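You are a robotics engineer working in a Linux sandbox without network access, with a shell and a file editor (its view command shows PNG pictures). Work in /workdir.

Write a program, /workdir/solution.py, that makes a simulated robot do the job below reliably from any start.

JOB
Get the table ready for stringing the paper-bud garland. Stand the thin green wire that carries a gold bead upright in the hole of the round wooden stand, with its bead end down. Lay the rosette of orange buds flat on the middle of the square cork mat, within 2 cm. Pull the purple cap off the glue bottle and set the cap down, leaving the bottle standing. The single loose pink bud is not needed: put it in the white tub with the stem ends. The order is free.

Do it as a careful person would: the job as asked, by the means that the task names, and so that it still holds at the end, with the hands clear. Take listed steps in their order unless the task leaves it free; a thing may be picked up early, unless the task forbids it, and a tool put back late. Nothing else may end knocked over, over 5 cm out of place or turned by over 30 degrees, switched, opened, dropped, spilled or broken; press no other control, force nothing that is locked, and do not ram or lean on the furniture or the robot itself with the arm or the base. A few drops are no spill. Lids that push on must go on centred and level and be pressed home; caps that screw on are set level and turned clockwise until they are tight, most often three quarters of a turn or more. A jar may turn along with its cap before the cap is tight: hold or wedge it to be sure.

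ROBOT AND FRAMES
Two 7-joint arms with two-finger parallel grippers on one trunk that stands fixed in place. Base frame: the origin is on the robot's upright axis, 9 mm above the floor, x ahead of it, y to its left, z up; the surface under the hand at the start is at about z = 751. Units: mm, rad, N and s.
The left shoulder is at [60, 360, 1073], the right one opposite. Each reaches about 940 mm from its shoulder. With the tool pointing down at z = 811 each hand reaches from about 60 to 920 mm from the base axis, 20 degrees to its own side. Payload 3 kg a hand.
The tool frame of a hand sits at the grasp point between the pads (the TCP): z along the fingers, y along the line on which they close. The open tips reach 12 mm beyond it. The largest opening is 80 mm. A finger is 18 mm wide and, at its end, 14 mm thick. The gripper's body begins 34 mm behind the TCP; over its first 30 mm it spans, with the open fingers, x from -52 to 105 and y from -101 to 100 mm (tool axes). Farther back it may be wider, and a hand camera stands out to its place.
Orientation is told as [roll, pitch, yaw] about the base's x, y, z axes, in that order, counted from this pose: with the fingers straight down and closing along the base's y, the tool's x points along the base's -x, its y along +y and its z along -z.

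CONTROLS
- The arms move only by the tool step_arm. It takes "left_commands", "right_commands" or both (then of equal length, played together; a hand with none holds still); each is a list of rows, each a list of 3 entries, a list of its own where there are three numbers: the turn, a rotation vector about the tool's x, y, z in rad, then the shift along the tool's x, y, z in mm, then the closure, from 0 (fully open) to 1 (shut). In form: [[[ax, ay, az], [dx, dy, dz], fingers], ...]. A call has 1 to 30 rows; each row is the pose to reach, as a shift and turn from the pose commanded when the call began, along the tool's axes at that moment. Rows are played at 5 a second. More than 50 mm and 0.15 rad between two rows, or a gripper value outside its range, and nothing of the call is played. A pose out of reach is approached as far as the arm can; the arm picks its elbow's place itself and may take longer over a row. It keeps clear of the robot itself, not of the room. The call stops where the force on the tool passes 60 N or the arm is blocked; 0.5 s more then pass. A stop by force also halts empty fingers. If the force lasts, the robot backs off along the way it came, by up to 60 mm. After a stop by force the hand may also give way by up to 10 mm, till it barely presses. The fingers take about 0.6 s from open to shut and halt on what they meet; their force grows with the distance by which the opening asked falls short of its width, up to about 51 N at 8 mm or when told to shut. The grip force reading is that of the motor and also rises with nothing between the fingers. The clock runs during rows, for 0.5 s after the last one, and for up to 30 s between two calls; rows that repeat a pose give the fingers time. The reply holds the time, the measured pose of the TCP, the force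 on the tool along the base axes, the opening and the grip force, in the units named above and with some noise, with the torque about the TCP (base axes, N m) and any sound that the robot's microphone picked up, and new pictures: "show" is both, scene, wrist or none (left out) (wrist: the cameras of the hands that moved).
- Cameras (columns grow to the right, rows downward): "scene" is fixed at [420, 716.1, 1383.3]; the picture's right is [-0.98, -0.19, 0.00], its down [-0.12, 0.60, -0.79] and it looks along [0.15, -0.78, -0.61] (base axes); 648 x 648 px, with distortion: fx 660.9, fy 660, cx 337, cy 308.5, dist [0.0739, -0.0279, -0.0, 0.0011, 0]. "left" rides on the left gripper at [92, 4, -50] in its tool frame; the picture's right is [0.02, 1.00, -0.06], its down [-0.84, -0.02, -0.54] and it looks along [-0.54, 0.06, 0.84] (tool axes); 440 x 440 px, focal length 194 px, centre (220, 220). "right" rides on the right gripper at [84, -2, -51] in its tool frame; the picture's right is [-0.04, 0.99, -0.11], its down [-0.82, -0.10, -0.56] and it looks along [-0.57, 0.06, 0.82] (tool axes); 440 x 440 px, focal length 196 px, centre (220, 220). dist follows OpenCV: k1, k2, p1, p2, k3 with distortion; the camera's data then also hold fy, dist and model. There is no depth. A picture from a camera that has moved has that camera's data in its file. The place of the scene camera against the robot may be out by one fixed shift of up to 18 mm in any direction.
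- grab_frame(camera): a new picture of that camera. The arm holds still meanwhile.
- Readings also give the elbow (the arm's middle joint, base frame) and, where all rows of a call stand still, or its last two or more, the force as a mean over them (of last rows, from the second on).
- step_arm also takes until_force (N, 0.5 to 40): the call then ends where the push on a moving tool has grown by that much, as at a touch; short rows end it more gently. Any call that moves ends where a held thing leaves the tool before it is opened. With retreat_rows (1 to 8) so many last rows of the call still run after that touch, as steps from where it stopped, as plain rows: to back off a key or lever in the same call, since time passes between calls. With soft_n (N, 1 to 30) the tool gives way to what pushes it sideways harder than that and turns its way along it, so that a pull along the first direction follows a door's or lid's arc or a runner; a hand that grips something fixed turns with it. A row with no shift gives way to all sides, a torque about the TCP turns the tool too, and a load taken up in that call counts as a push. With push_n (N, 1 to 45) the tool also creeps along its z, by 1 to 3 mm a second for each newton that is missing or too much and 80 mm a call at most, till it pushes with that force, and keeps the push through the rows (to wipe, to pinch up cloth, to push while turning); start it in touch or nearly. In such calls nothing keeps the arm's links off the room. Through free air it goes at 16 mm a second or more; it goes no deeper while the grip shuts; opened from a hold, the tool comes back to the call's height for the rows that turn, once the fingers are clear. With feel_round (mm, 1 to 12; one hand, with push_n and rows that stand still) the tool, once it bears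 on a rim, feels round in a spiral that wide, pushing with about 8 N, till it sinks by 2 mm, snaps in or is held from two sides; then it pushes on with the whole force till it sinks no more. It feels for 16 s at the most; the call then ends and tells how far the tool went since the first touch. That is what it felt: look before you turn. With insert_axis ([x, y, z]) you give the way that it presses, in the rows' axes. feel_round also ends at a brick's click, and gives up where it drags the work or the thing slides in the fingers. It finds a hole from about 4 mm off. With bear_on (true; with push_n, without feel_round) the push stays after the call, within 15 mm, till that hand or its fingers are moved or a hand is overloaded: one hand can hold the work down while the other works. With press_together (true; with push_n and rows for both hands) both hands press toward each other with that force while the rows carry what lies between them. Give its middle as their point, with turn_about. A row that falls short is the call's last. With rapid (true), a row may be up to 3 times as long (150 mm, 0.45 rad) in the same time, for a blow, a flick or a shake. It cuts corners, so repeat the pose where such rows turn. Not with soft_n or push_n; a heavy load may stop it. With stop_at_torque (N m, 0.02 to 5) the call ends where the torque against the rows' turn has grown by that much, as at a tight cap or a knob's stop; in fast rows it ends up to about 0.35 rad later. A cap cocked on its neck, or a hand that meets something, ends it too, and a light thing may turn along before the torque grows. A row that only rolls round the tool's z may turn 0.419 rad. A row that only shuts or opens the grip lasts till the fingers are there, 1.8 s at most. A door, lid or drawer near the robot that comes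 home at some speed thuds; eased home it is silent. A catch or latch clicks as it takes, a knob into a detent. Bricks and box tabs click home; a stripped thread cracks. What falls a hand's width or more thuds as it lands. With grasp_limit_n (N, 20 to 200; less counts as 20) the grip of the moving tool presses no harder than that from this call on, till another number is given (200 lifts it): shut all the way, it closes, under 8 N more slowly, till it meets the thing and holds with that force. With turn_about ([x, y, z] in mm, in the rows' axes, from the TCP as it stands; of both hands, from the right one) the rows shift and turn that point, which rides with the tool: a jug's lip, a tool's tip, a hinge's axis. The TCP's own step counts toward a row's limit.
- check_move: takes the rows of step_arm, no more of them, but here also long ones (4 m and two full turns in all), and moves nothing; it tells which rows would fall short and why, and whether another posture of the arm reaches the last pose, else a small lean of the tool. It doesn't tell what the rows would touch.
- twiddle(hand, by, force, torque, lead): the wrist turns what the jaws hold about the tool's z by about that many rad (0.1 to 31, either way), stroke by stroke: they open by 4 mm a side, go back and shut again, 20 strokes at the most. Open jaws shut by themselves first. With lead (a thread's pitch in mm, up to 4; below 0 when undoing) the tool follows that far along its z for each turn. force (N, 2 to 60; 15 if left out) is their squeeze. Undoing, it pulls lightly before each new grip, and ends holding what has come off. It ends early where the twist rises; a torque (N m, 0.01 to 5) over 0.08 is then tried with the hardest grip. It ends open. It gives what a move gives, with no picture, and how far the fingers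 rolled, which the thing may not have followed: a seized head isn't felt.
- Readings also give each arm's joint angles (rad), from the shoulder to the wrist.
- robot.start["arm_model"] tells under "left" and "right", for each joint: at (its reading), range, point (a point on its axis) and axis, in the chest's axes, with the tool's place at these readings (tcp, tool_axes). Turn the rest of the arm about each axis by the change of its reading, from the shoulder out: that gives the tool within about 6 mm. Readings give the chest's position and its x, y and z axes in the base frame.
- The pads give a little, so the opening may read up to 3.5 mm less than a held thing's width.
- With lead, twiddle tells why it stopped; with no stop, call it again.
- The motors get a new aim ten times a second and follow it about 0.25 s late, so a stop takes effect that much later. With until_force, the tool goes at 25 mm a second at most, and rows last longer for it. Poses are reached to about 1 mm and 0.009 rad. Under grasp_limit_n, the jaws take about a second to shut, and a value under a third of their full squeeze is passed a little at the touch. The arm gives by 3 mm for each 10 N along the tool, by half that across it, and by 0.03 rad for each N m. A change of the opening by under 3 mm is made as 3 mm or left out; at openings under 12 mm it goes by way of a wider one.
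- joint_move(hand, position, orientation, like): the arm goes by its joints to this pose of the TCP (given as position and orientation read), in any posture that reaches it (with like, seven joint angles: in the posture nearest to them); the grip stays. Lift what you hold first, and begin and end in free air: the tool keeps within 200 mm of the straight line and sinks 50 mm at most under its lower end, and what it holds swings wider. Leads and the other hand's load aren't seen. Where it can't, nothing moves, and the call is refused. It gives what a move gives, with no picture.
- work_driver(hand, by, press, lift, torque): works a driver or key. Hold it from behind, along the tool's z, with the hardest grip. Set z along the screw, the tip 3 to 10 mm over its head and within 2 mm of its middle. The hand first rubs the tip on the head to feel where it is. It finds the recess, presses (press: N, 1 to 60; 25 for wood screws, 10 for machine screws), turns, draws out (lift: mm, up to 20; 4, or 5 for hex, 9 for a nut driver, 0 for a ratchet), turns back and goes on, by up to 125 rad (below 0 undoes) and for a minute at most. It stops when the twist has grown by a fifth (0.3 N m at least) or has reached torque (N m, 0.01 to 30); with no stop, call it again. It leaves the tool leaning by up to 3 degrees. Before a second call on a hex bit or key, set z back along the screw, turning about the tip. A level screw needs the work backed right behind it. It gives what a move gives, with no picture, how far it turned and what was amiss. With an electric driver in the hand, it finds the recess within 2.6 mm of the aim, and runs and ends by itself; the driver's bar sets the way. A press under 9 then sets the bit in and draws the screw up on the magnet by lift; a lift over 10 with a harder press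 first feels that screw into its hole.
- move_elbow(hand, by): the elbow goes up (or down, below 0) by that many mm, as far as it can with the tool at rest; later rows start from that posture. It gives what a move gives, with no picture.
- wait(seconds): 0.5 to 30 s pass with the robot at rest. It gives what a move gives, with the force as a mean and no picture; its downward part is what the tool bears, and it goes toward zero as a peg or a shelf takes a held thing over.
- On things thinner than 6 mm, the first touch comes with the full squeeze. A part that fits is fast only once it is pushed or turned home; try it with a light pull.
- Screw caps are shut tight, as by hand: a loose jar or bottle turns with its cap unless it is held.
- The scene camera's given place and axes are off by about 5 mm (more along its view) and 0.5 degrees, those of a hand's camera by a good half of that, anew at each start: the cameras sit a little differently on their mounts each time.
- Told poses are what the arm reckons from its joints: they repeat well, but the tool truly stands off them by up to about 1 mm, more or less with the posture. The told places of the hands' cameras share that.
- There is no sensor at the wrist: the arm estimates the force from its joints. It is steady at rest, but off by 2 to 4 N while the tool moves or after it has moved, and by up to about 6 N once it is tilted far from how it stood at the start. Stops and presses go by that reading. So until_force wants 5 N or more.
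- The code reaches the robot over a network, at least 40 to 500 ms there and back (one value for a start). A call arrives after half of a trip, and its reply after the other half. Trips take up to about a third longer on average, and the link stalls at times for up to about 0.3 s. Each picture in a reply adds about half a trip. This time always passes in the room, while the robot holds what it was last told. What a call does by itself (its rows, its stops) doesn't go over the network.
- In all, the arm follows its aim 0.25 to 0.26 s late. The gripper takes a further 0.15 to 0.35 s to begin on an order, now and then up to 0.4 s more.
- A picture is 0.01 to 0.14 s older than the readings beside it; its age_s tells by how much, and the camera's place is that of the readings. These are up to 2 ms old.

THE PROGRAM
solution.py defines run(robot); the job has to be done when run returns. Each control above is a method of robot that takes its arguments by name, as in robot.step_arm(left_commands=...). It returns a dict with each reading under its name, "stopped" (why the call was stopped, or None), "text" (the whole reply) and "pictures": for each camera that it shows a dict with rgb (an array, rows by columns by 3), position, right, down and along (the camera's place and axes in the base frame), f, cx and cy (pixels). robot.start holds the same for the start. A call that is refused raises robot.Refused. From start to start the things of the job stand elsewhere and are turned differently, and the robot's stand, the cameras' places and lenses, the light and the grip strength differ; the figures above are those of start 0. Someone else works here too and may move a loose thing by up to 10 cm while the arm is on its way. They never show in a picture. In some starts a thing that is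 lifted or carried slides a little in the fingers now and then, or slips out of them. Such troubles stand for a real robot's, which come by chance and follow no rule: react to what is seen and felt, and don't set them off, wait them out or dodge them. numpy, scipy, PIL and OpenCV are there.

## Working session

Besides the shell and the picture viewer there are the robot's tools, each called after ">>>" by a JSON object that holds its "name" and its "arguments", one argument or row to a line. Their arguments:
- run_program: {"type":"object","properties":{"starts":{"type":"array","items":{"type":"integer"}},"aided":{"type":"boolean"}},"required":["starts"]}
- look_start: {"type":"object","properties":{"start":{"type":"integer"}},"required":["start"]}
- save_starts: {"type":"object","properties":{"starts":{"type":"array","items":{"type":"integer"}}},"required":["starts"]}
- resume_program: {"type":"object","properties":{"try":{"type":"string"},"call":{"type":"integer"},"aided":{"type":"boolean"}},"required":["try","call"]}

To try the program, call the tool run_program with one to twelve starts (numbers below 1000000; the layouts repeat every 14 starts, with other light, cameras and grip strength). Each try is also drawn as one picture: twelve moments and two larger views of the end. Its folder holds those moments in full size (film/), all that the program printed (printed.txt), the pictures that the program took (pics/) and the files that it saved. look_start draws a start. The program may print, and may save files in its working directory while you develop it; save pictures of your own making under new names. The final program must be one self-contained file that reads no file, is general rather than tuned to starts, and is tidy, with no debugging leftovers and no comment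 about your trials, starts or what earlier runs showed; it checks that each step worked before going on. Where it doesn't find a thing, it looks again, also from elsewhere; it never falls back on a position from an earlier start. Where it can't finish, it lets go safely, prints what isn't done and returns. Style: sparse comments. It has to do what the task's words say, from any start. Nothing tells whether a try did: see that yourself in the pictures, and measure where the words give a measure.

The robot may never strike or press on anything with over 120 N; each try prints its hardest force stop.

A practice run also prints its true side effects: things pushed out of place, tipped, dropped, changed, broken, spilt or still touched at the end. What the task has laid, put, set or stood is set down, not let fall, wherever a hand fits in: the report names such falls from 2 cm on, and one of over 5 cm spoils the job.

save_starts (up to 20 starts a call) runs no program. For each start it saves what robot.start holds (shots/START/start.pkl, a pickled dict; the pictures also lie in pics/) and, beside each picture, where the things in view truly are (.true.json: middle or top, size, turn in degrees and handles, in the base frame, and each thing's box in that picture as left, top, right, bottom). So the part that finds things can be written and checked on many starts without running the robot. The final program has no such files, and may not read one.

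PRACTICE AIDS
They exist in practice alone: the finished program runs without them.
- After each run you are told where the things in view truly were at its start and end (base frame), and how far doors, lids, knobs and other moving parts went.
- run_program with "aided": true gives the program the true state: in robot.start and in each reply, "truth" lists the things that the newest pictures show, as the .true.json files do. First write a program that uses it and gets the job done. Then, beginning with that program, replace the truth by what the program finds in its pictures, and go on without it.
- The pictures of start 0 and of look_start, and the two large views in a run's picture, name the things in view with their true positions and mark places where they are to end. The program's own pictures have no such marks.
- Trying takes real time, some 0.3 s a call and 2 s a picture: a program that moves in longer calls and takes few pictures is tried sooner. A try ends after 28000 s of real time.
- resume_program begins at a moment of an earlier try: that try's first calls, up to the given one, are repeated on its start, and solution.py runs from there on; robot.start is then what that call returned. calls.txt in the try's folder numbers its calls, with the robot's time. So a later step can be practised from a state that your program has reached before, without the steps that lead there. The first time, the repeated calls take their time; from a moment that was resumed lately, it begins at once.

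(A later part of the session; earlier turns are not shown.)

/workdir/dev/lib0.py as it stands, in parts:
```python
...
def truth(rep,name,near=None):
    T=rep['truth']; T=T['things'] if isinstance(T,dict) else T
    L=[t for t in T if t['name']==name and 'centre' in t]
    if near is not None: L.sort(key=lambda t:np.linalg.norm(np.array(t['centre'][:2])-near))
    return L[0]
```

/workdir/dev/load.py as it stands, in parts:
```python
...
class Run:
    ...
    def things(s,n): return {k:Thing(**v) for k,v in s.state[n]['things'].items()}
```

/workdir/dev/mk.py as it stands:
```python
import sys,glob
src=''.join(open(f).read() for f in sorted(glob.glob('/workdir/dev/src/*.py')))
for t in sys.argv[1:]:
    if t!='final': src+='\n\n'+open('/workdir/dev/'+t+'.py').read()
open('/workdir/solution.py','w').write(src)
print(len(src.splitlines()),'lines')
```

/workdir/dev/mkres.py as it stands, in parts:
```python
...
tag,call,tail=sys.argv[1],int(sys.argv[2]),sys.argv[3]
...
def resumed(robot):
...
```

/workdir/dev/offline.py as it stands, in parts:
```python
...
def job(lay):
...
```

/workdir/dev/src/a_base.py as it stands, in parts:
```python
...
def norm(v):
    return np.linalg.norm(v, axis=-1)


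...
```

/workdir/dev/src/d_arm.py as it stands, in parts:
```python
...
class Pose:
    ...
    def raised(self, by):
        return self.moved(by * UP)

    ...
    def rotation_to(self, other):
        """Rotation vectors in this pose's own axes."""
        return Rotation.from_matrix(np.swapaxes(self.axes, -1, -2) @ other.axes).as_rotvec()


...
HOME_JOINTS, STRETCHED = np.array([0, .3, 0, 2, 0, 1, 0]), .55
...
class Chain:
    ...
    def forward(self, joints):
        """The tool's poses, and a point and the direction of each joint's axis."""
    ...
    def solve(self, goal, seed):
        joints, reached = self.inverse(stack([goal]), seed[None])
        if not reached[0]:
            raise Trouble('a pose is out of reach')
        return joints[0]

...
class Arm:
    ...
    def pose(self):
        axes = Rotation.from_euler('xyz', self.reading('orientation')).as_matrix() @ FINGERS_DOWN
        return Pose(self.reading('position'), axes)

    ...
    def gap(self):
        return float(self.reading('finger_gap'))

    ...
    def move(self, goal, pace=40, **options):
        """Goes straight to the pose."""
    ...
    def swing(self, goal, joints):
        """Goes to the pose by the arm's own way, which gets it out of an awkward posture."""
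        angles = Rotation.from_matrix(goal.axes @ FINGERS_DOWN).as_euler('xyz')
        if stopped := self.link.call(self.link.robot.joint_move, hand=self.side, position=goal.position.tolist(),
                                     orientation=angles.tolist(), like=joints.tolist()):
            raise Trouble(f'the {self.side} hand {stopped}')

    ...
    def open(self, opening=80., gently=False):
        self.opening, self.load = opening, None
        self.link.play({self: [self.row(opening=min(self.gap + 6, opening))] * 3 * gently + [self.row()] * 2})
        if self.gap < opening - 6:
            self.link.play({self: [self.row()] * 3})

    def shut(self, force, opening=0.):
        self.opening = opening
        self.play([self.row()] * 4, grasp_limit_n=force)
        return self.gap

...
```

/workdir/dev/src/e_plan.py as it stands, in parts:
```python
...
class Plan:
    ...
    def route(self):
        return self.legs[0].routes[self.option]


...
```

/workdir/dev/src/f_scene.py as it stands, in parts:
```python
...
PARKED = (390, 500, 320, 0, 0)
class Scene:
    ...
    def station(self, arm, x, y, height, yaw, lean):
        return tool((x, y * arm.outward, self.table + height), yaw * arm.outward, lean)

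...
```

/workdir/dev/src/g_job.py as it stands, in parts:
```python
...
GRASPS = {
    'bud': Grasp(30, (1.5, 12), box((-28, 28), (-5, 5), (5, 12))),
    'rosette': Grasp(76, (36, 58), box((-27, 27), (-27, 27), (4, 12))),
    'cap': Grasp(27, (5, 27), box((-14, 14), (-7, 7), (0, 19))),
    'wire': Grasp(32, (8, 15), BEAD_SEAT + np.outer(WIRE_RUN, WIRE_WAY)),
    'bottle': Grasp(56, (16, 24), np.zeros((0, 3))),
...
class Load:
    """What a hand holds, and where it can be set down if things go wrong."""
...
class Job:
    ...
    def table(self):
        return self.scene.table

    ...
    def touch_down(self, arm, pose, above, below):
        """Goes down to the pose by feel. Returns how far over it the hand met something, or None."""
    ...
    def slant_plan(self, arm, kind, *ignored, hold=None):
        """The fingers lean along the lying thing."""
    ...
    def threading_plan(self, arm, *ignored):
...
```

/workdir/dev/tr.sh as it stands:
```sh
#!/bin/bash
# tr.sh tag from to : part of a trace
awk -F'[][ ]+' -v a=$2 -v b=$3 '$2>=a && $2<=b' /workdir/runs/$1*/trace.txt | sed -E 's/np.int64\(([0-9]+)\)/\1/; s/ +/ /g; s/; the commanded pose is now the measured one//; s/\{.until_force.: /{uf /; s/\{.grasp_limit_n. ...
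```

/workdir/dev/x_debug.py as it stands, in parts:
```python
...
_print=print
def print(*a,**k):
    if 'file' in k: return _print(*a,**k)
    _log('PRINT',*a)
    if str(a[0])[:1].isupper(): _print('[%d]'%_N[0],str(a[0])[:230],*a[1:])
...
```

```bash
cd /workdir && cat > dev/jumps.py <<'E'
import sys,re,glob,numpy as np
np.set_printoptions(precision=1,suppress=True)
n=0
for tag in sys.argv[1:]:
  for d in sorted(glob.glob('/workdir/runs/'+tag+'*')):
    last={}; step=''; L=open(d+'/trace.txt').readlines(); table=[float(l.split('table')[1].split()[0]) for l in L if '] table' in l]
    if not table: continue
    n+=1; flip=0
    for l in L:
        if '>>' in l and 'survey' not in l: step=l.split('>>')[1].strip()
        m=re.match(r'\[ *(\d+) +\d+\] ([lr]) (\d+) .*?\[([^]]*)\] gap.* q \[([^]]*)\]',l)
        if not m: continue
        p,q=(np.array(m[k].split(),float) for k in(4,5))
        if m[2] in last:
            p0,q0=last[m[2]]
            if abs(q-q0).max()>.7 and int(m[3])<=7 and np.linalg.norm(p-p0)<75 or abs(q[2])>1.3 and not flip:
                print(d[14:],m[1],m[2],step[:12],'rows',m[3],'h %.0f>%.0f'%(p0[2]-table[0],p[2]-table[0]),p[:2].round(),q0,q); flip|=abs(q[2])>1.3
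        last[m[2]]=p,q
print(n)
E
python dev/jumps.py 034 035 044 046 047 048 | sed 's/  */ /g' | cut -c1-150
```

```text
034_start10 136 l stand_wire rows 5 h 62>25 [519. 95.] [ 0.4 0.4 0.1 2.3 -0.1 0.5 0.7] [ 1.2 0.6 -0.7 2.4 -0.7 -0.1 1.4]
034_start10 158 l stand_wire rows 14 h 207>321 [400. 430.] [-1. 0.7 1.2 2.2 -0.1 0.2 1.1] [-2.4 1. 2.3 2.6 -0.7 1.4 0.4]
034_start11 128 l stand_wire rows 5 h 62>25 [428. 76.] [ 0.3 0.3 0.3 2.5 -0.2 0.4 0.6] [ 1.6 0.7 -1. 2.6 -0.9 -0.4 1.6]
034_start11 150 l stand_wire rows 13 h 206>319 [399. 428.] [-0.8 0.6 1.2 2.2 0.3 0.3 0.8] [-2.4 0.9 2.4 2.6 -0.6 1.3 0.3]
034_start12 134 l stand_wire rows 5 h 61>25 [507. 136.] [ 0.1 0.3 0.3 2.4 -0.3 0.4 0.7] [ 1.3 0.7 -0.9 2.4 -1.2 -0.3 1.9]
034_start12 155 l stand_wire rows 13 h 208>320 [401. 431.] [-1. 0.6 1.2 2.3 -0. 0.2 1.1] [-2.3 1. 2.3 2.6 -0.7 1.4 0.4]
034_start3 115 l stand_wire rows 5 h 63>24 [496. 83.] [ 0.5 0.3 0. 2.3 -0. 0.5 0.4] [ 1. 0.5 -0.5 2.5 -0.2 -0.3 0.6]
034_start3 139 l stand_wire rows 8 h 320>269 [520. 191.] [-1. -0.8 0.7 2.6 0.5 1.3 -0.7] [-1.5 -0.5 1.6 2. 0.5 1.5 -0.1]
034_start7 118 l stand_wire rows 5 h 62>25 [389. -39.] [ 0.4 0.4 0.4 2.3 -0.3 0.5 1. ] [ 1.1 0.5 -0.3 2.3 -1.3 0.2 2. ]
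034_start7 140 l stand_wire rows 12 h 205>321 [402. 429.] [-0.9 0.5 1.2 2.2 0.6 0.4 0.6] [-2.4 0.9 2.4 2.6 -0.6 1.3 0.3]
035_start14 176 r stand_wire rows 13 h 208>320 [ 400. -429.] [-1. 0.7 1.2 2.2 0. 0.2 1. ] [-2.4 0.9 2.3 2.6 -0.7 1.3 0.4]
035_start15 131 l stand_wire rows 5 h 62>24 [466. 97.] [ 0.1 0.3 0.4 2.4 -0.3 0.4 0.6] [ 1.5 0.8 -1. 2.5 -1.1 -0.5 1.6]
035_start15 153 l stand_wire rows 13 h 209>320 [399. 427.] [-1. 0.6 1.2 2.3 -0.1 0.2 1.2] [-2.3 1. 2.3 2.6 -0.7 1.4 0.4]
035_start20 132 l stand_wire rows 5 h 62>23 [436. 60.] [ 0.1 0.4 0.5 2.4 -0.4 0.4 1.2] [ 1.4 0.5 -0.7 2.5 -1. 0.1 2. ]
035_start22 138 l stand_wire rows 5 h 62>24 [394. 39.] [ 0.2 0.3 0.5 2.5 -0.4 0.4 0.8] [ 1.6 0.5 -0.7 2.7 -0.2 -0.3 1. ]
035_start22 161 l stand_wire rows 14 h 208>318 [400. 430.] [-1. 0.7 1.2 2.2 0.1 0.2 1. ] [-2.4 1. 2.3 2.6 -0.6 1.4 0.4]
035_start27 131 l stand_wire rows 5 h 62>25 [343. -3.] [ 0.2 0.3 0.6 2.5 -0.4 0.4 1.4] [ 1.7 0.4 -0.7 2.5 -0.9 0.2 2.1]
035_start27 153 l stand_wire rows 8 h 320>268 [521. 191.] [ 1. -1.2 -0.9 2.6 -0.8 1.6 0.6] [ 2.1 -0.7 -1.6 2. -0.5 1.5 0.8]
044_start14 137 r draw_stand_n rows 7 h 62>23 [517. 79.] [ 0.4 0.7 0.3 1.9 -0.3 0.7 0.7] [ 0.5 1.2 0.4 1. -0.1 1.7 0.5]
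044_start14 195 r stand_wire rows 14 h 209>320 [ 391. -499.] [-1. 0.7 1.2 2.2 -0. 0.1 1. ] [-2.5 1. 2.3 2.6 -0.7 1.4 0.2]
044_start16 219 r stand_wire rows 13 h 209>319 [ 389. -500.] [-1. 0.6 1.2 2.2 0. 0.3 0.9] [-2.5 1. 2.3 2.6 -0.7 1.4 0.2]
044_start22 157 l stand_wire rows 5 h 63>25 [395. 39.] [ 0.1 0.3 0.6 2.5 -0.4 0.4 0.9] [ 1.6 0.5 -0.7 2.7 -0.2 -0.3 1. ]
044_start22 180 l stand_wire rows 14 h 208>319 [390. 500.] [-1.1 0.7 1.2 2.3 0. 0.1 1. ] [-2.5 1. 2.3 2.6 -0.7 1.4 0.2]
044_start23 141 l carry_bottle rows 5 h 62>24 [494. 5.] [ 0.1 0.5 0.5 2.1 -0.5 0.6 0.7] [ 0.8 0.6 -0.2 2.2 -1.5 0. 1.8]
044_start23 164 l carry_bottle rows 12 h 151>211 [524. 76.] [-0.2 1.2 1.1 1.7 0.7 0.2 1.2] [-0.9 0.4 1.4 2.4 0.3 0.5 0.7]
044_start32 116 l draw_stand_n rows 7 h 63>24 [530. 57.] [ 0.1 0.5 0.5 2.2 -0.4 0.6 0.9] [-0. 0.9 0.6 1.6 -0.1 1.4 0.6]
044_start32 151 l stand_wire rows 5 h 62>24 [527. 57.] [-0. 0.5 0.6 2.2 -0.5 0.6 1. ] [ 0.4 0.5 0.1 2.2 -1.4 0.3 1.9]
044_start32 175 l stand_wire rows 13 h 208>320 [390. 499.] [-1. 0.6 1.2 2.2 -0. 0.3 1. ] [-2.5 1. 2.3 2.6 -0.7 1.4 0.2]
046_start101 115 l stand_wire rows 5 h 62>25 [495. 82.] [ 0.2 0.4 0.3 2.3 -0.2 0.5 0.5] [ 1.2 0.6 -0.7 2.5 -0.7 -0.3 1.2]
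046_start101 139 l stand_wire rows 13 h 209>321 [391. 501.] [-1.1 0.6 1.3 2.3 0.2 0.3 0.8] [-2.5 0.9 2.3 2.6 -0.7 1.4 0.2]
046_start102 122 l draw_stand_n rows 7 h 61>24 [530. 56.] [ 0.1 0.5 0.5 2.2 -0.4 0.6 0.9] [ 0. 0.9 0.6 1.6 -0.1 1.4 0.6]
046_start102 157 l stand_wire rows 5 h 61>24 [528. 57.] [-0. 0.5 0.6 2.2 -0.5 0.6 1. ] [ 0.4 0.5 0.1 2.2 -1.4 0.3 1.9]
046_start102 181 l stand_wire rows 13 h 210>318 [388. 499.] [-1. 0.6 1.2 2.2 0. 0.3 0.9] [-2.5 1. 2.3 2.6 -0.7 1.4 0.2]
046_start104 280 r carry_bottle rows 5 h 62>24 [436. 61.] [ 0.3 0.5 0.5 2.1 -0.5 0.6 0.9] [ 0.9 0.6 -0.2 2.2 -1.3 0.1 1.8]
046_start105 131 l stand_wire rows 5 h 62>25 [389. -38.] [ 0.3 0.4 0.6 2.3 -0.5 0.5 1.1] [ 1. 0.5 -0.2 2.3 -1.4 0.2 2.1]
046_start105 178 l stand_wire rows 4 h 59>75 [737. 25.] [-0.4 1.6 1.3 1.6 0.5 -0.3 1.1] [-0.5 1.6 1.4 1.8 0.5 -0.4 1.1]
046_start106 118 l stand_wire rows 5 h 61>24 [393. 39.] [ 0.1 0.3 0.6 2.5 -0.4 0.4 0.8] [ 1.6 0.5 -0.7 2.7 -0.1 -0.3 0.9]
046_start106 139 l stand_wire rows 14 h 209>321 [389. 499.] [-1.1 0.7 1.2 2.3 0.1 0.1 0.9] [-2.5 1. 2.3 2.6 -0.7 1.4 0.2]
046_start107 141 l carry_bottle rows 5 h 62>25 [495. 5.] [ 0. 0.6 0.6 2.1 -0.6 0.6 0.8] [ 0.5 0.6 0.1 2.2 -1.6 0.1 1.8]
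046_start107 162 l carry_bottle rows 12 h 150>210 [525. 68.] [-0.2 1.3 1.2 1.8 0.3 0.1 1.5] [-0.9 0.6 1.4 2.3 -0.1 0.6 1.1]
046_start108 116 l stand_wire rows 5 h 63>24 [520. 95.] [ 0.1 0.4 0.4 2.3 -0.3 0.5 0.8] [ 0.8 0.5 -0.4 2.3 -1.3 0.1 1.9]
046_start108 173 l stand_wire rows 13 h 209>319 [390. 498.] [-1.1 0.6 1.2 2.1 0.1 0.3 0.8] [-2.5 1. 2.3 2.6 -0.7 1.4 0.2]
046_start109 194 l fetch_cap rows 20 h 151>319 [391. 501.] [-0.3 0.9 1.1 2. 0.2 0.5 1.5] [-2.3 1.2 2.2 2.5 -0.9 1.6 0.4]
046_start109 207 l stand_wire rows 5 h 62>24 [429. 76.] [-0.4 0.5 0.9 2.5 -0.8 0.5 1.1] [-0.4 0.6 0.9 2.5 -1.9 0.6 2. ]
046_start110 202 r recover rows 4 h 53>150 [ 502. -183.] [-0.8 0.6 0.9 2.6 -0.2 -0.1 -1. ] [-1.3 0.5 1.4 2.7 -0.2 0.1 -0.9]
046_start111 134 l stand_wire rows 5 h 62>24 [342. -2.] [ 0. 0.3 0.8 2.5 -0.6 0.5 1.5] [ 1.7 0.4 -0.7 2.5 -0.8 0.2 2. ]
046_start111 268 l recover rows 4 h 56>150 [325. -5.] [ 2. 0.4 -1. 2.6 -0.5 0.2 1.8] [ 2.4 -0.2 -1.4 2.6 -1. 0.7 2. ]
046_start111 282 r stand_wire rows 5 h 61>24 [345. -2.] [ 0.2 0.3 0.7 2.5 -0.5 0.4 1. ] [ 1.8 0.6 -0.8 2.7 -0.3 -0.2 1.2]
046_start113 230 l stand_wire rows 5 h 62>25 [468. 97.] [ 0. 0.3 0.5 2.4 -0.4 0.5 0.6] [ 1.2 0.5 -0.6 2.6 -0.2 -0.3 0.7]
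046_start113 236 l stand_wire rows 13 h 85>105 [825. 69.] [ 0.6 0.6 -0.1 2. 0.6 0. 1.2] [-0.4 1.6 1.4 1.5 0.6 -0.4 1.1]
047_start104 168 l stand_wire rows 5 h 62>25 [436. 59.] [ 0. 0.4 0.6 2.4 -0.5 0.4 1.3] [ 1.3 0.5 -0.7 2.5 -1. 0.1 2. ]
047_start105 147 l stand_wire rows 5 h 61>24 [389. -38.] [ 0.2 0.4 0.6 2.3 -0.5 0.5 1.1] [ 0.8 0.4 -0. 2.3 -1.5 0.3 2.1]
047_start105 165 l stand_wire rows 4 h 59>75 [736. 26.] [-0.4 1.6 1.3 1.6 0.5 -0.3 1.1] [-0.5 1.6 1.4 1.8 0.5 -0.4 1.1]
047_start109 113 l stand_wire rows 5 h 62>24 [429. 75.] [ 0.1 0.3 0.5 2.5 -0.4 0.4 0.8] [ 1.4 0.5 -0.6 2.7 -0.1 -0.3 0.8]
047_start109 138 l stand_wire rows 9 h 321>270 [520. 188.] [-1.2 -0.8 0.7 2.6 0.5 1.3 -0.8] [-1.5 -0.6 1.6 2. 0.6 1.6 -0.1]
047_start110 130 l stand_wire rows 5 h 62>24 [505. 136.] [ 0.1 0.3 0.3 2.4 -0.2 0.4 0.7] [ 1.3 0.7 -0.9 2.4 -1.1 -0.3 1.8]
047_start110 167 l stand_wire rows 13 h 210>320 [390. 500.] [-1.1 0.6 1.3 2.3 -0. 0.2 1.1] [-2.5 1. 2.3 2.6 -0.7 1.4 0.2]
047_start111 132 l stand_wire rows 5 h 62>24 [344. -2.] [ 0. 0.3 0.8 2.5 -0.6 0.5 1.5] [ 1.6 0.4 -0.7 2.5 -0.9 0.2 2.1]
047_start113 128 l stand_wire rows 5 h 62>24 [469. 96.] [ 0.1 0.3 0.4 2.4 -0.3 0.4 0.6] [ 1.2 0.5 -0.6 2.6 -0.2 -0.3 0.8]
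047_start113 135 l stand_wire rows 2 h 105>104 [826. 69.] [-0.4 1.6 1.3 1.5 0.5 -0.4 1.2] [-0.4 1.6 1.4 1.5 0.5 -0.4 1.2]
048_start112 130 r draw_stand_n rows 7 h 62>23 [518. 80.] [ 0.4 0.7 0.3 1.9 -0.3 0.7 0.7] [ 0.5 1.2 0.4 0.9 -0.1 1.7 0.5]
048_start112 189 r stand_wire rows 14 h 208>321 [ 390. -498.] [-1. 0.7 1.2 2.2 0.1 0.1 0.9] [-2.5 0.9 2.3 2.6 -0.7 1.3 0.2]
048_start114 189 r stand_wire rows 13 h 209>319 [ 389. -500.] [-1. 0.6 1.2 2.2 -0. 0.3 1. ] [-2.5 1. 2.3 2.6 -0.7 1.4 0.2]
048_start115 120 l stand_wire rows 5 h 62>25 [496. 82.] [ 0.4 0.4 0.2 2.3 -0.1 0.5 0.4] [ 1.1 0.6 -0.6 2.5 -0.4 -0.3 0.9]
048_start115 139 l stand_wire rows 4 h 56>74 [768. 45.] [-0.3 1.6 1.3 1.4 0.8 -0.2 0.8] [-0.5 1.6 1.4 1.6 0.8 -0.3 0.7]
048_start116 115 l draw_stand_n rows 7 h 62>25 [529. 55.] [ 0.1 0.5 0.5 2.2 -0.4 0.6 0.9] [-0. 0.9 0.6 1.6 -0.1 1.4 0.6]
048_start116 150 l stand_wire rows 5 h 61>24 [529. 56.] [-0. 0.5 0.6 2.2 -0.5 0.6 1. ] [ 0.4 0.5 0.1 2.2 -1.4 0.3 1.9]
048_start116 172 l stand_wire rows 13 h 208>319 [390. 500.] [-1. 0.6 1.2 2.2 -0. 0.3 1. ] [-2.5 1. 2.3 2.6 -0.7 1.4 0.2]
048_start117 192 l carry_bottle rows 5 h 61>24 [482. 34.] [ 0.3 0.4 0.3 2.3 -0.3 0.5 0.2] [ 0.9 0.5 -0.3 2.4 -0.6 -0.3 0.6]
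048_start118 130 l stand_wire rows 5 h 62>25 [437. 60.] [-0. 0.4 0.6 2.4 -0.5 0.4 1.3] [ 1.3 0.5 -0.6 2.4 -1. 0.1 2. ]
048_start119 117 l stand_wire rows 5 h 62>24 [390. -37.] [ 0.3 0.4 0.5 2.3 -0.4 0.5 1. ] [ 0.9 0.4 -0.1 2.3 -1.4 0.2 2.1]
048_start119 136 l stand_wire rows 3 h 76>150 [737. 25.] [-0.5 1.6 1.3 1.8 0.5 -0.4 1.1] [-0.5 1.4 1.4 1.8 0.6 -0.4 1.2]
048_start120 124 l stand_wire rows 5 h 61>24 [394. 40.] [ 0.1 0.3 0.6 2.5 -0.4 0.4 0.9] [ 1.6 0.5 -0.7 2.7 -0.2 -0.3 1. ]
048_start120 145 l stand_wire rows 14 h 209>320 [390. 498.] [-1.1 0.7 1.2 2.2 0.1 0.1 0.9] [-2.5 1. 2.3 2.6 -0.7 1.4 0.2]
048_start121 131 r move_bottle_ rows 13 h 350>251 [ 601. -180.] [-0.4 0.7 1. 1.2 -0.6 1.6 0.6] [-0.9 0.7 1.4 1.9 -0.8 1.3 -0.6]
048_start122 115 l stand_wire rows 5 h 62>24 [521. 94.] [ 0.1 0.4 0.4 2.3 -0.3 0.5 0.9] [ 0.8 0.5 -0.3 2.3 -1.4 0.1 2. ]
048_start122 136 l stand_wire rows 13 h 209>320 [390. 499.] [-1.1 0.6 1.2 2.1 0. 0.3 0.9] [-2.5 0.9 2.3 2.6 -0.7 1.4 0.2]
048_start123 113 l stand_wire rows 5 h 62>24 [429. 77.] [ 0.2 0.3 0.4 2.5 -0.3 0.4 0.7] [ 1.4 0.6 -0.7 2.7 -0.2 -0.3 0.9]
048_start123 131 l stand_wire rows 4 h 59>76 [787. 15.] [-0.1 1.5 1.1 1.2 1.2 -0. 0.7] [-0.3 1.6 1.4 1.4 1.2 -0.2 0.5]
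048_start124 157 l stand_wire rows 5 h 62>15 [496. 140.] [ 0. 0.4 0.4 2.4 -0.3 0.4 0.7] [ 1. 0.6 -0.7 2.4 -1.4 -0.2 1.9]
50
```

```bash
cd /workdir && sed -n '155,158p' runs/048_start124/calls.txt | cut -c1-100; sed -n '163,166p' runs/048_start121/calls.txt | cut -c1-100; sed -n '111,114p' runs/048_start123/calls.txt | cut -c1-100;  Q=' &' dev/tr.sh 048_start121 131 164 170| grep -E "^[0-9]+ l" | sed -E 's/gap.* q/q/' | tail -9; cat dev/mkres.py dev/x_cap.py
```

```text
155 270.0 s step_arm
156 270.1 s grab_frame
157 272.1 s step_arm
158 273.7 s wait
163 288.6 s step_arm
164 288.6 s grab_frame
165 290.3 s step_arm
166 293.7 s step_arm
111 230.8 s step_arm
112 231.1 s grab_frame
113 234.1 s step_arm
114 237.2 s step_arm
131 l 13 [ 599.7 179.7 1010.6] q [-0.7 0.4 1.2 2. -0.5 1.2 -0.8] 
134 l 13 [ 520.6 190.3 1030.8] q [-0.7 0.1 1. 2. 0. 1.4 0.4] 
137 l 9 [ 390.4 500.7 1079.9] q [-0.8 -0.7 0.4 2.6 0.3 1.1 -0.6] 
153 l 9 [ 519.4 190.2 1030.1] q [-0.7 0.1 1.1 2.1 0. 1.4 0.4] 
156 l 6 [ 720.2 169.3 1109.8] q [-0.3 0.7 0.9 1.2 -0.4 1.5 0.5] 
159 l 12 [ 390.6 501. 1081.7] q [-0.9 -0.7 0.4 2.6 0.3 1.2 -0.7] 
160 l 15 [493.6 3.6 910.9] q [-1.5 -0.5 2.1 2.1 0.6 0.8 -0. ] 
161 l 2 [493.6 3.9 911.2] q [-1.4 -0.5 2.1 2.1 0.6 0.8 -0. ] 
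163 l 4 [495.7 4. 822.4] q [-1.6 -0.7 2.3 2.1 0.8 0.7 -0.1] 
"""mkres.py TAG CALL TAIL: solution + debug + embedded state of that run + an experiment"""
import sys,base64,zlib,subprocess; sys.path.insert(0,'/workdir/dev')
from offline import *
tag,call,tail=sys.argv[1],int(sys.argv[2]),sys.argv[3]
R=Run(tag); st=R.state[max(n for n in R.state if n<=call)]
gf=R.dir+'/ground.pkl'
g=pickle.load(open(gf,'rb')) if os.path.exists(gf) else None
g=pickle.loads(zlib.decompress(g[max(n for n in g if n<=call)])) if g else G[int(tag.split('start')[1])%14][1]
model=pickle.load(open('/workdir/shots/%d/start.pkl'%(int(tag.split('start')[1])%14),'rb'))['arm_model']
blob=base64.b64encode(zlib.compress(pickle.dumps((st,g,model)))).decode()
subprocess.run(['python','/workdir/dev/mk.py','x_debug'])
open('/workdir/solution.py','a').write('''
def resumed(robot):
    import base64,zlib
    st,g,model=_pickle.loads(zlib.decompress(base64.b64decode(%r)))
    for k,v in st['readings'].items(): robot.start.setdefault(k,v)
    robot.start.setdefault('arm_model',model)
    r=_Robot(robot); r.truth.update(st['truth']); r.note(robot.start); j=Job(r); _JOB.append(j); sc=j.scene
    sc.table,sc.felt,sc.mounts=st['table'],True,st['mounts']; sc.marks=[None]
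    sc.things.update({k:Thing(**v) for k,v in st['things'].items()}); sc.seen=set(sc.things); sc.placed.update(st.get('placed',()))
    sc.ground=Ground.__new__(Ground); sc.ground.__dict__.update(g)
    for a in j.arms:
        o=j.other(a); P=sc.station(o,*PARKED); a.opening=a.gap
        a.parked_neighbour=cKDTree(np.vstack([P.place(HAND_POINTS),o.chain.link_points(o.chain.solve(P,HOME_JOINTS)[None])[0]]))
    return j,r
'''%blob+open('/workdir/dev/'+tail+'.py').read())
def run(robot):
    j,r=resumed(robot); j.note_cap_off(); j.bottle_home=j.things['bottle'].xy; j.placed.discard('cap'); j.things.pop('cap',None)
    for k in('wire','bud','rosette'): j.failures[k]=9
    try: j.recover(Trouble()); j.do()
    finally: _pickle.dump(_PICS,open('state.pkl','wb')); _pickle.dump(_GROUNDS,open('ground.pkl','wb'))
```

```bash
cd /workdir; cat > dev/x_jm.py <<'E'
def run(robot):
    j,r=resumed(robot); a=j.arms[0]; np.set_printoptions(precision=2)
    def show(name,t,goal=None,like=None):
        R=j.link.readings
        _print(name,'dt %.1f'%(R['t']-t),'q',a.joints,'elbow z',R['left_elbow'][2],'' if goal is None else 'err %s %.3f dq %.2f'%(a.pose.position-goal.position,norm(a.pose.rotation_to(goal)),0 if like is None else abs(like-a.joints).max()),R['stopped'])
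    def jm(name,like,goal=None):
        t=j.link.readings['t']; goal=goal or a.chain.forward(like[None])[0][0]
        try: a.swing(goal,like); show(name,t,goal,like)
        except Trouble as e: _print(name,e)
    def el(by):
        t=j.link.readings['t']; P=a.pose
        try: j.link.call(r.move_elbow,hand='left',by=by); show('elbow',t,P)
        except Trouble as e: _print(e)
    show('start',0); el(300); _print(j.link.readings['text'][:300]); el(300)
    goal=j.scene.station(a,*PARKED); jm('park',a.chain.solve(goal,HOME_JOINTS),goal); _print(j.link.readings['text'][:300])
    plan=j.slant_plan(a,'wire'); q=plan.starts[0]; jm('hover',q)
    a.open(32)
    for k in (1,2):
        q=a.chain.solve(plan.route[k],q); jm('route%d'%k,q,plan.route[k])
    P=plan.route[3].raised(9); q=a.chain.solve(P,q); jm('low',q,P)
    j.touch_down(a,plan.route[3],9,5); show('down',0); a.shut(20,5); a.shut(200)
    a.load=Load('wire',GRASPS['wire'].points,a.pose,a.joints); j.things.pop('wire'); a.move(a.pose.raised(48),12); show('up',0)
    plan=j.threading_plan(a); _print(plan.starts[0])
    P=a.pose.raised(110); q0=a.chain.solve(P,a.joints); jm('rise',q0,P)
    q1=a.chain.solve(plan.route[0].raised(110),plan.starts[0])
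    for s in (.33,.66,1): jm('hop',q0+(q1-q0)*s); _print(r.truth['wire'])
    jm('end',plan.starts[0],plan.route[0]); _print(r.truth['wire'])
    a.move(plan.route[1],15); show('beside',0); el(300)
    q=a.chain.solve(plan.route[0],a.joints); jm('back',q,plan.route[0]); _print(r.truth['wire'])
E
python dev/mkres.py 048_start121 159 x_jm
```

```text
1882 lines
```

>>> {"name": "resume_program", "arguments": {
  "try": "048_start121",
  "call": 159,
  "aided": true
}}

```text
start 121: the program ran to its end; ended at 315 s after 21 calls; force stops 0; side effects: garland wire is still touched; picture: runs/049_start121/film.png
truly, at the start (base frame, mm): garland wire middle [455.0, 17.0, 764.0], turned -107.0 degrees; wire stand middle [604.0, -267.0, 774.0], turned -1.0 degrees; bud rosette middle [420.0, -132.0, 764.0], turned -96.0 degrees; cork mat top [630.0, -95.0, 766.0], turned -99.0 degrees; glue bottle middle [520.0, -74.0, 822.0], turned 98.0 degrees; dyed paper bud middle [553.0, 313.0, 763.0], turned 89.0 degrees; white tub middle [675.0, 89.0, 776.0], turned -70.0 degrees; awl middle [562.0, -418.0, 767.0], turned -95.0 degrees; desk fan vanes middle [916.0, -408.0, 951.0], turned to 0.0 degrees (shut 0.0, open 180.0); glue cap middle [520.0, -74.0, 876.0], turned 98.0 degrees; bud rosette middle [777.0, -340.0, 768.0], turned -78.0 degrees; medium-stemmed paper bud middle [751.0, 235.0, 768.0], turned 54.0 degrees; bud rosette middle [782.0, -274.0, 768.0], turned -95.0 degrees; long-stemmed paper bud middle [769.0, 217.0, 767.0], turned -20.0 degrees; medium-stemmed paper bud middle [773.0, 223.0, 768.0], turned -40.0 degrees; medium-stemmed paper bud middle [771.0, 279.0, 768.0], turned -75.0 degrees
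truly, at the end (base frame, mm): garland wire middle [559.0, -239.0, 907.0], turned 81.0 degrees; wire stand middle [604.0, -267.0, 774.0], turned -1.0 degrees; bud rosette middle [633.0, -96.0, 770.0], turned 51.0 degrees; cork mat top [630.0, -95.0, 766.0], turned -99.0 degrees; glue bottle middle [720.0, -199.0, 822.0], turned 97.0 degrees; dyed paper bud middle [682.0, 98.0, 764.0], turned 53.0 degrees; white tub middle [674.0, 89.0, 776.0], turned -70.0 degrees; awl middle [562.0, -418.0, 767.0], turned -95.0 degrees; cork mat middle [630.0, -95.0, 763.0], turned -96.0 degrees; bud rosette middle [782.0, -274.0, 768.0], turned -95.0 degrees; bud rosette middle [777.0, -340.0, 768.0], turned -78.0 degrees; steel tray middle [809.0, -310.0, 767.0], turned -95.0 degrees; bud rosette middle [842.0, -281.0, 768.0], turned -61.0 degrees; printed card disc middle [716.0, 3.0, 760.0], turned -95.0 degrees; white card disc middle [723.0, 6.0, 761.0], turned -56.0 degrees; white card disc middle [752.0, -17.0, 760.0], turned -99.0 degrees
truly, parts that move: desk fan vanes turns from 0 (shut) to 180 (open) degrees: 0 at the start, 0 to 0 on the way, 0 at the end
angles: [-0.782, -0.639, 0.344, 2.615, 0.22, 1.145, -0.595]
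left_elbow: [-9.9, 250.9, 1373
elbow dt 1.1 q [-0.62 -0.61  0.2   2.62  0.12  1.13 -0.51] elbow z 1377.9 err [-0.2  0.6  0. ] 0.000 dq 0.00 None
park dt 1.2 q [-0.36 -0.61 -0.03  2.62 -0.02  1.12 -0.38] elbow z 1380.0 err [-0.4  0.3  0.4] 0.003 dq 0.01 None
t: 283.7
left_position: [389.6, 500.3, 1081.0]
left_orientation: [0.003, 0.0, 0.0]
left_contact_force: [-1.3, -0.6, 2.8]
left_moment: [0.38, -0.07, 0.14]
left_finger_gap: 79.7
left_grasp_force: 0.2
left_joint angles: [-0.365, -0.606, -0.033, 2.623, -0.024, 1.121, -0.382]
left_elbow: [-46.0, 322.0, 1
hover dt 3.1 q [ 0.62  0.26  0.07  2.17 -0.02  0.7   0.4 ] elbow z 1357.0 err [-0.11  0.78  0.3 ] 0.006 dq 0.02 None
route1 dt 1.0 q [ 0.66  0.45  0.02  2.17 -0.01  0.52  0.38] elbow z 1322.0 err [-0.01  0.58  0.8 ] 0.004 dq 0.02 None
route2 dt 1.9 q [ 1.14  0.57 -0.39  2.38  0.06 -0.15  0.47] elbow z 1298.1 err [-0.06  0.44  0.21] 0.005 dq 0.03 None
low dt 1.1 q [ 1.13  0.6  -0.38  2.37  0.06 -0.16  0.48] elbow z 1290.9 err [ 0.34 -0.16  0.51] 0.005 dq 0.23 None
down dt 296.7 q [ 1.12  0.63 -0.37  2.36  0.07 -0.2   0.48] elbow z 1283.1  stopped in row 13 (left hand): the force on the tool changed by as much as was asked; the commanded pose now lies on the row's line, as far along as the tool got
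up dt 302.7 q [ 1.21  0.5  -0.46  2.4   0.08 -0.1   0.46] elbow z 1315.1  None
[ 0.99  0.83 -0.    1.56 -1.85  0.79 -0.79]
rise dt 2.5 q [ 0.74  0.15 -0.1   2.4  -0.67  0.21  0.98] elbow z 1372.9 err [0.  0.7 0.2] 0.004 dq 0.01 None
hop dt 1.9 q [ 0.8   0.31 -0.04  2.15 -1.02  0.4   0.34] elbow z 1349.0 err [ 0.14  0.24 -0.34] 0.003 dq 0.03 None
([501.0, -27.0, 929.0], -163.0, 81)
hop dt 1.7 q [ 0.89  0.46 -0.02  1.9  -1.38  0.58 -0.3 ] elbow z 1318.9 err [0.19 0.64 0.53] 0.006 dq 0.02 None
([550.0, -114.0, 967.0], 125.0, 46)
hop dt 1.7 q [ 0.99  0.62 -0.    1.64 -1.73  0.76 -0.96] elbow z 1281.8 err [ 0.44  0.8  -0.08] 0.003 dq 0.00 None
([559.0, -239.0, 1016.0], 81.0, 0)
end dt 1.1 q [ 1.01  0.83 -0.02  1.57 -1.84  0.78 -0.78] elbow z 1226.9 err [-0.26  0.4   0.32] 0.002 dq 0.02 None
([559.0, -240.0, 907.0], 81.0, 0)
beside dt 313.1 q [ 0.99  0.98 -0.02  1.4  -1.84  0.76 -0.8 ] elbow z 1181.0  None
elbow dt 0.9 q [ 0.99  0.98 -0.02  1.4  -1.84  0.76 -0.8 ] elbow z 1181.0 err [0.  0.  0.2] 0.000 dq 0.00 None
back dt 1.0 q [ 1.01  0.83 -0.02  1.57 -1.84  0.78 -0.78] elbow z 1227.0 err [-0.26  0.3   0.32] 0.003 dq 0.02 None
([559.0, -239.0, 907.0], 81.0, 0)
```

```bash
cd /workdir; cat > /tmp/a.py <<'E'
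import sys; sys.path.insert(0,'/workdir/dev')
from offline import *
j=job(12); c=j.arms[0].chain
Q=np.array([[0,.4,.4,2.4,-.3,.4,.7],[1,.6,-.7,2.4,-1.4,-.2,1.9],[1.6,.5,-.7,2.7,-.2,-.3,1],[.4,.5,.1,2.2,-1.4,.3,1.9],[.8,.5,-.3,2.3,-1.4,.1,2],[1.14,.57,-.39,2.38,.06,-.15,.47],[.6,.5,0,2.3,-1.57,0,2],[.6,.5,0,2.3,0,0,2],[1,.98,0,1.4,-1.84,.76,-.8],[.3,.9,0,1.5,2.4,.5,.6],[.3,1.3,0,.55,2.4,.5,.6]])
pose,points,hinges=c.forward(Q); lever=np.concatenate([np.cross(hinges,pose.position[:,None]-points)/300,hinges],2)
print(np.linalg.svd(lever)[1][:,-1].round(3).tolist())
E
python /tmp/a.py; sed -n 1,8p dev/fake.py; grep -n "starts" dev/src/*.py dev/why.py | cut -c1-140
```

```text
[0.33, 0.041, 0.279, 0.216, 0.134, 0.263, 0.086, 0.238, 0.356, 0.293, 0.056]
"""fake.py FROM TO [v]: the job's logic on made-up layouts with a purely kinematic robot"""
import os; os.environ['OMP_NUM_THREADS']=os.environ['OPENBLAS_NUM_THREADS']='1'
import sys,time,traceback,copy; sys.path.insert(0,'/workdir/dev')
from offline import *
cv2.setNumThreads(1)
REL={k:np.array([things_of(G[l][0])[k].xy-things_of(G[l][0])['tub'].xy for l in range(14)]) for k in('stand','bottle','rosette','bud')}
RAD={'stand':35,'bottle':20,'rosette':27,'bud':22}
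def layout(seed):
dev/src/c_find.py:214:    starts, slopes = column + np.arange(-10, 10, .5), np.arange(-.7, .7, .007)
dev/src/c_find.py:215:    cover = sample(view.green, pixels(starts[:, None, None], slopes[:, None], np.arange(20, row - 4, 4))).mean(-1)
dev/src/c_find.py:217:    start, slope, rises = starts[i], slopes[k], np.arange(20, row - 2)
dev/src/c_find.py:223:        starts, slopes = start + np.arange(-3, 3, .1), slope + np.arange(-.16, .16, .0005)
dev/src/c_find.py:224:        ridge = sample(green - np.maximum(red, blue), pixels(starts[:, None], slope, np.arange(15, 45))).mean(1)
dev/src/c_find.py:225:        start, sides = starts[ndimage.gaussian_filter1d(ridge, 10, mode='nearest').argmax()], []
dev/src/e_plan.py:126:    starts: list
dev/src/g_job.py:156:            self.travel(arm, plan.starts[0], floor)
dev/src/g_job.py:367:                           + [plan.arm.chain.link_points(plan.starts[0][None])[0] for plan in plans])
dev/src/g_job.py:430:        self.travel(arm, plan.starts[0], CARRY)
dev/src/g_job.py:503:        self.travel(puller, plan.starts[1], HOVER + 50)
dev/src/g_job.py:513:        puller.load = Load('cap', GRASPS['cap'].points, rest.route[-1], rest.starts[0])
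```

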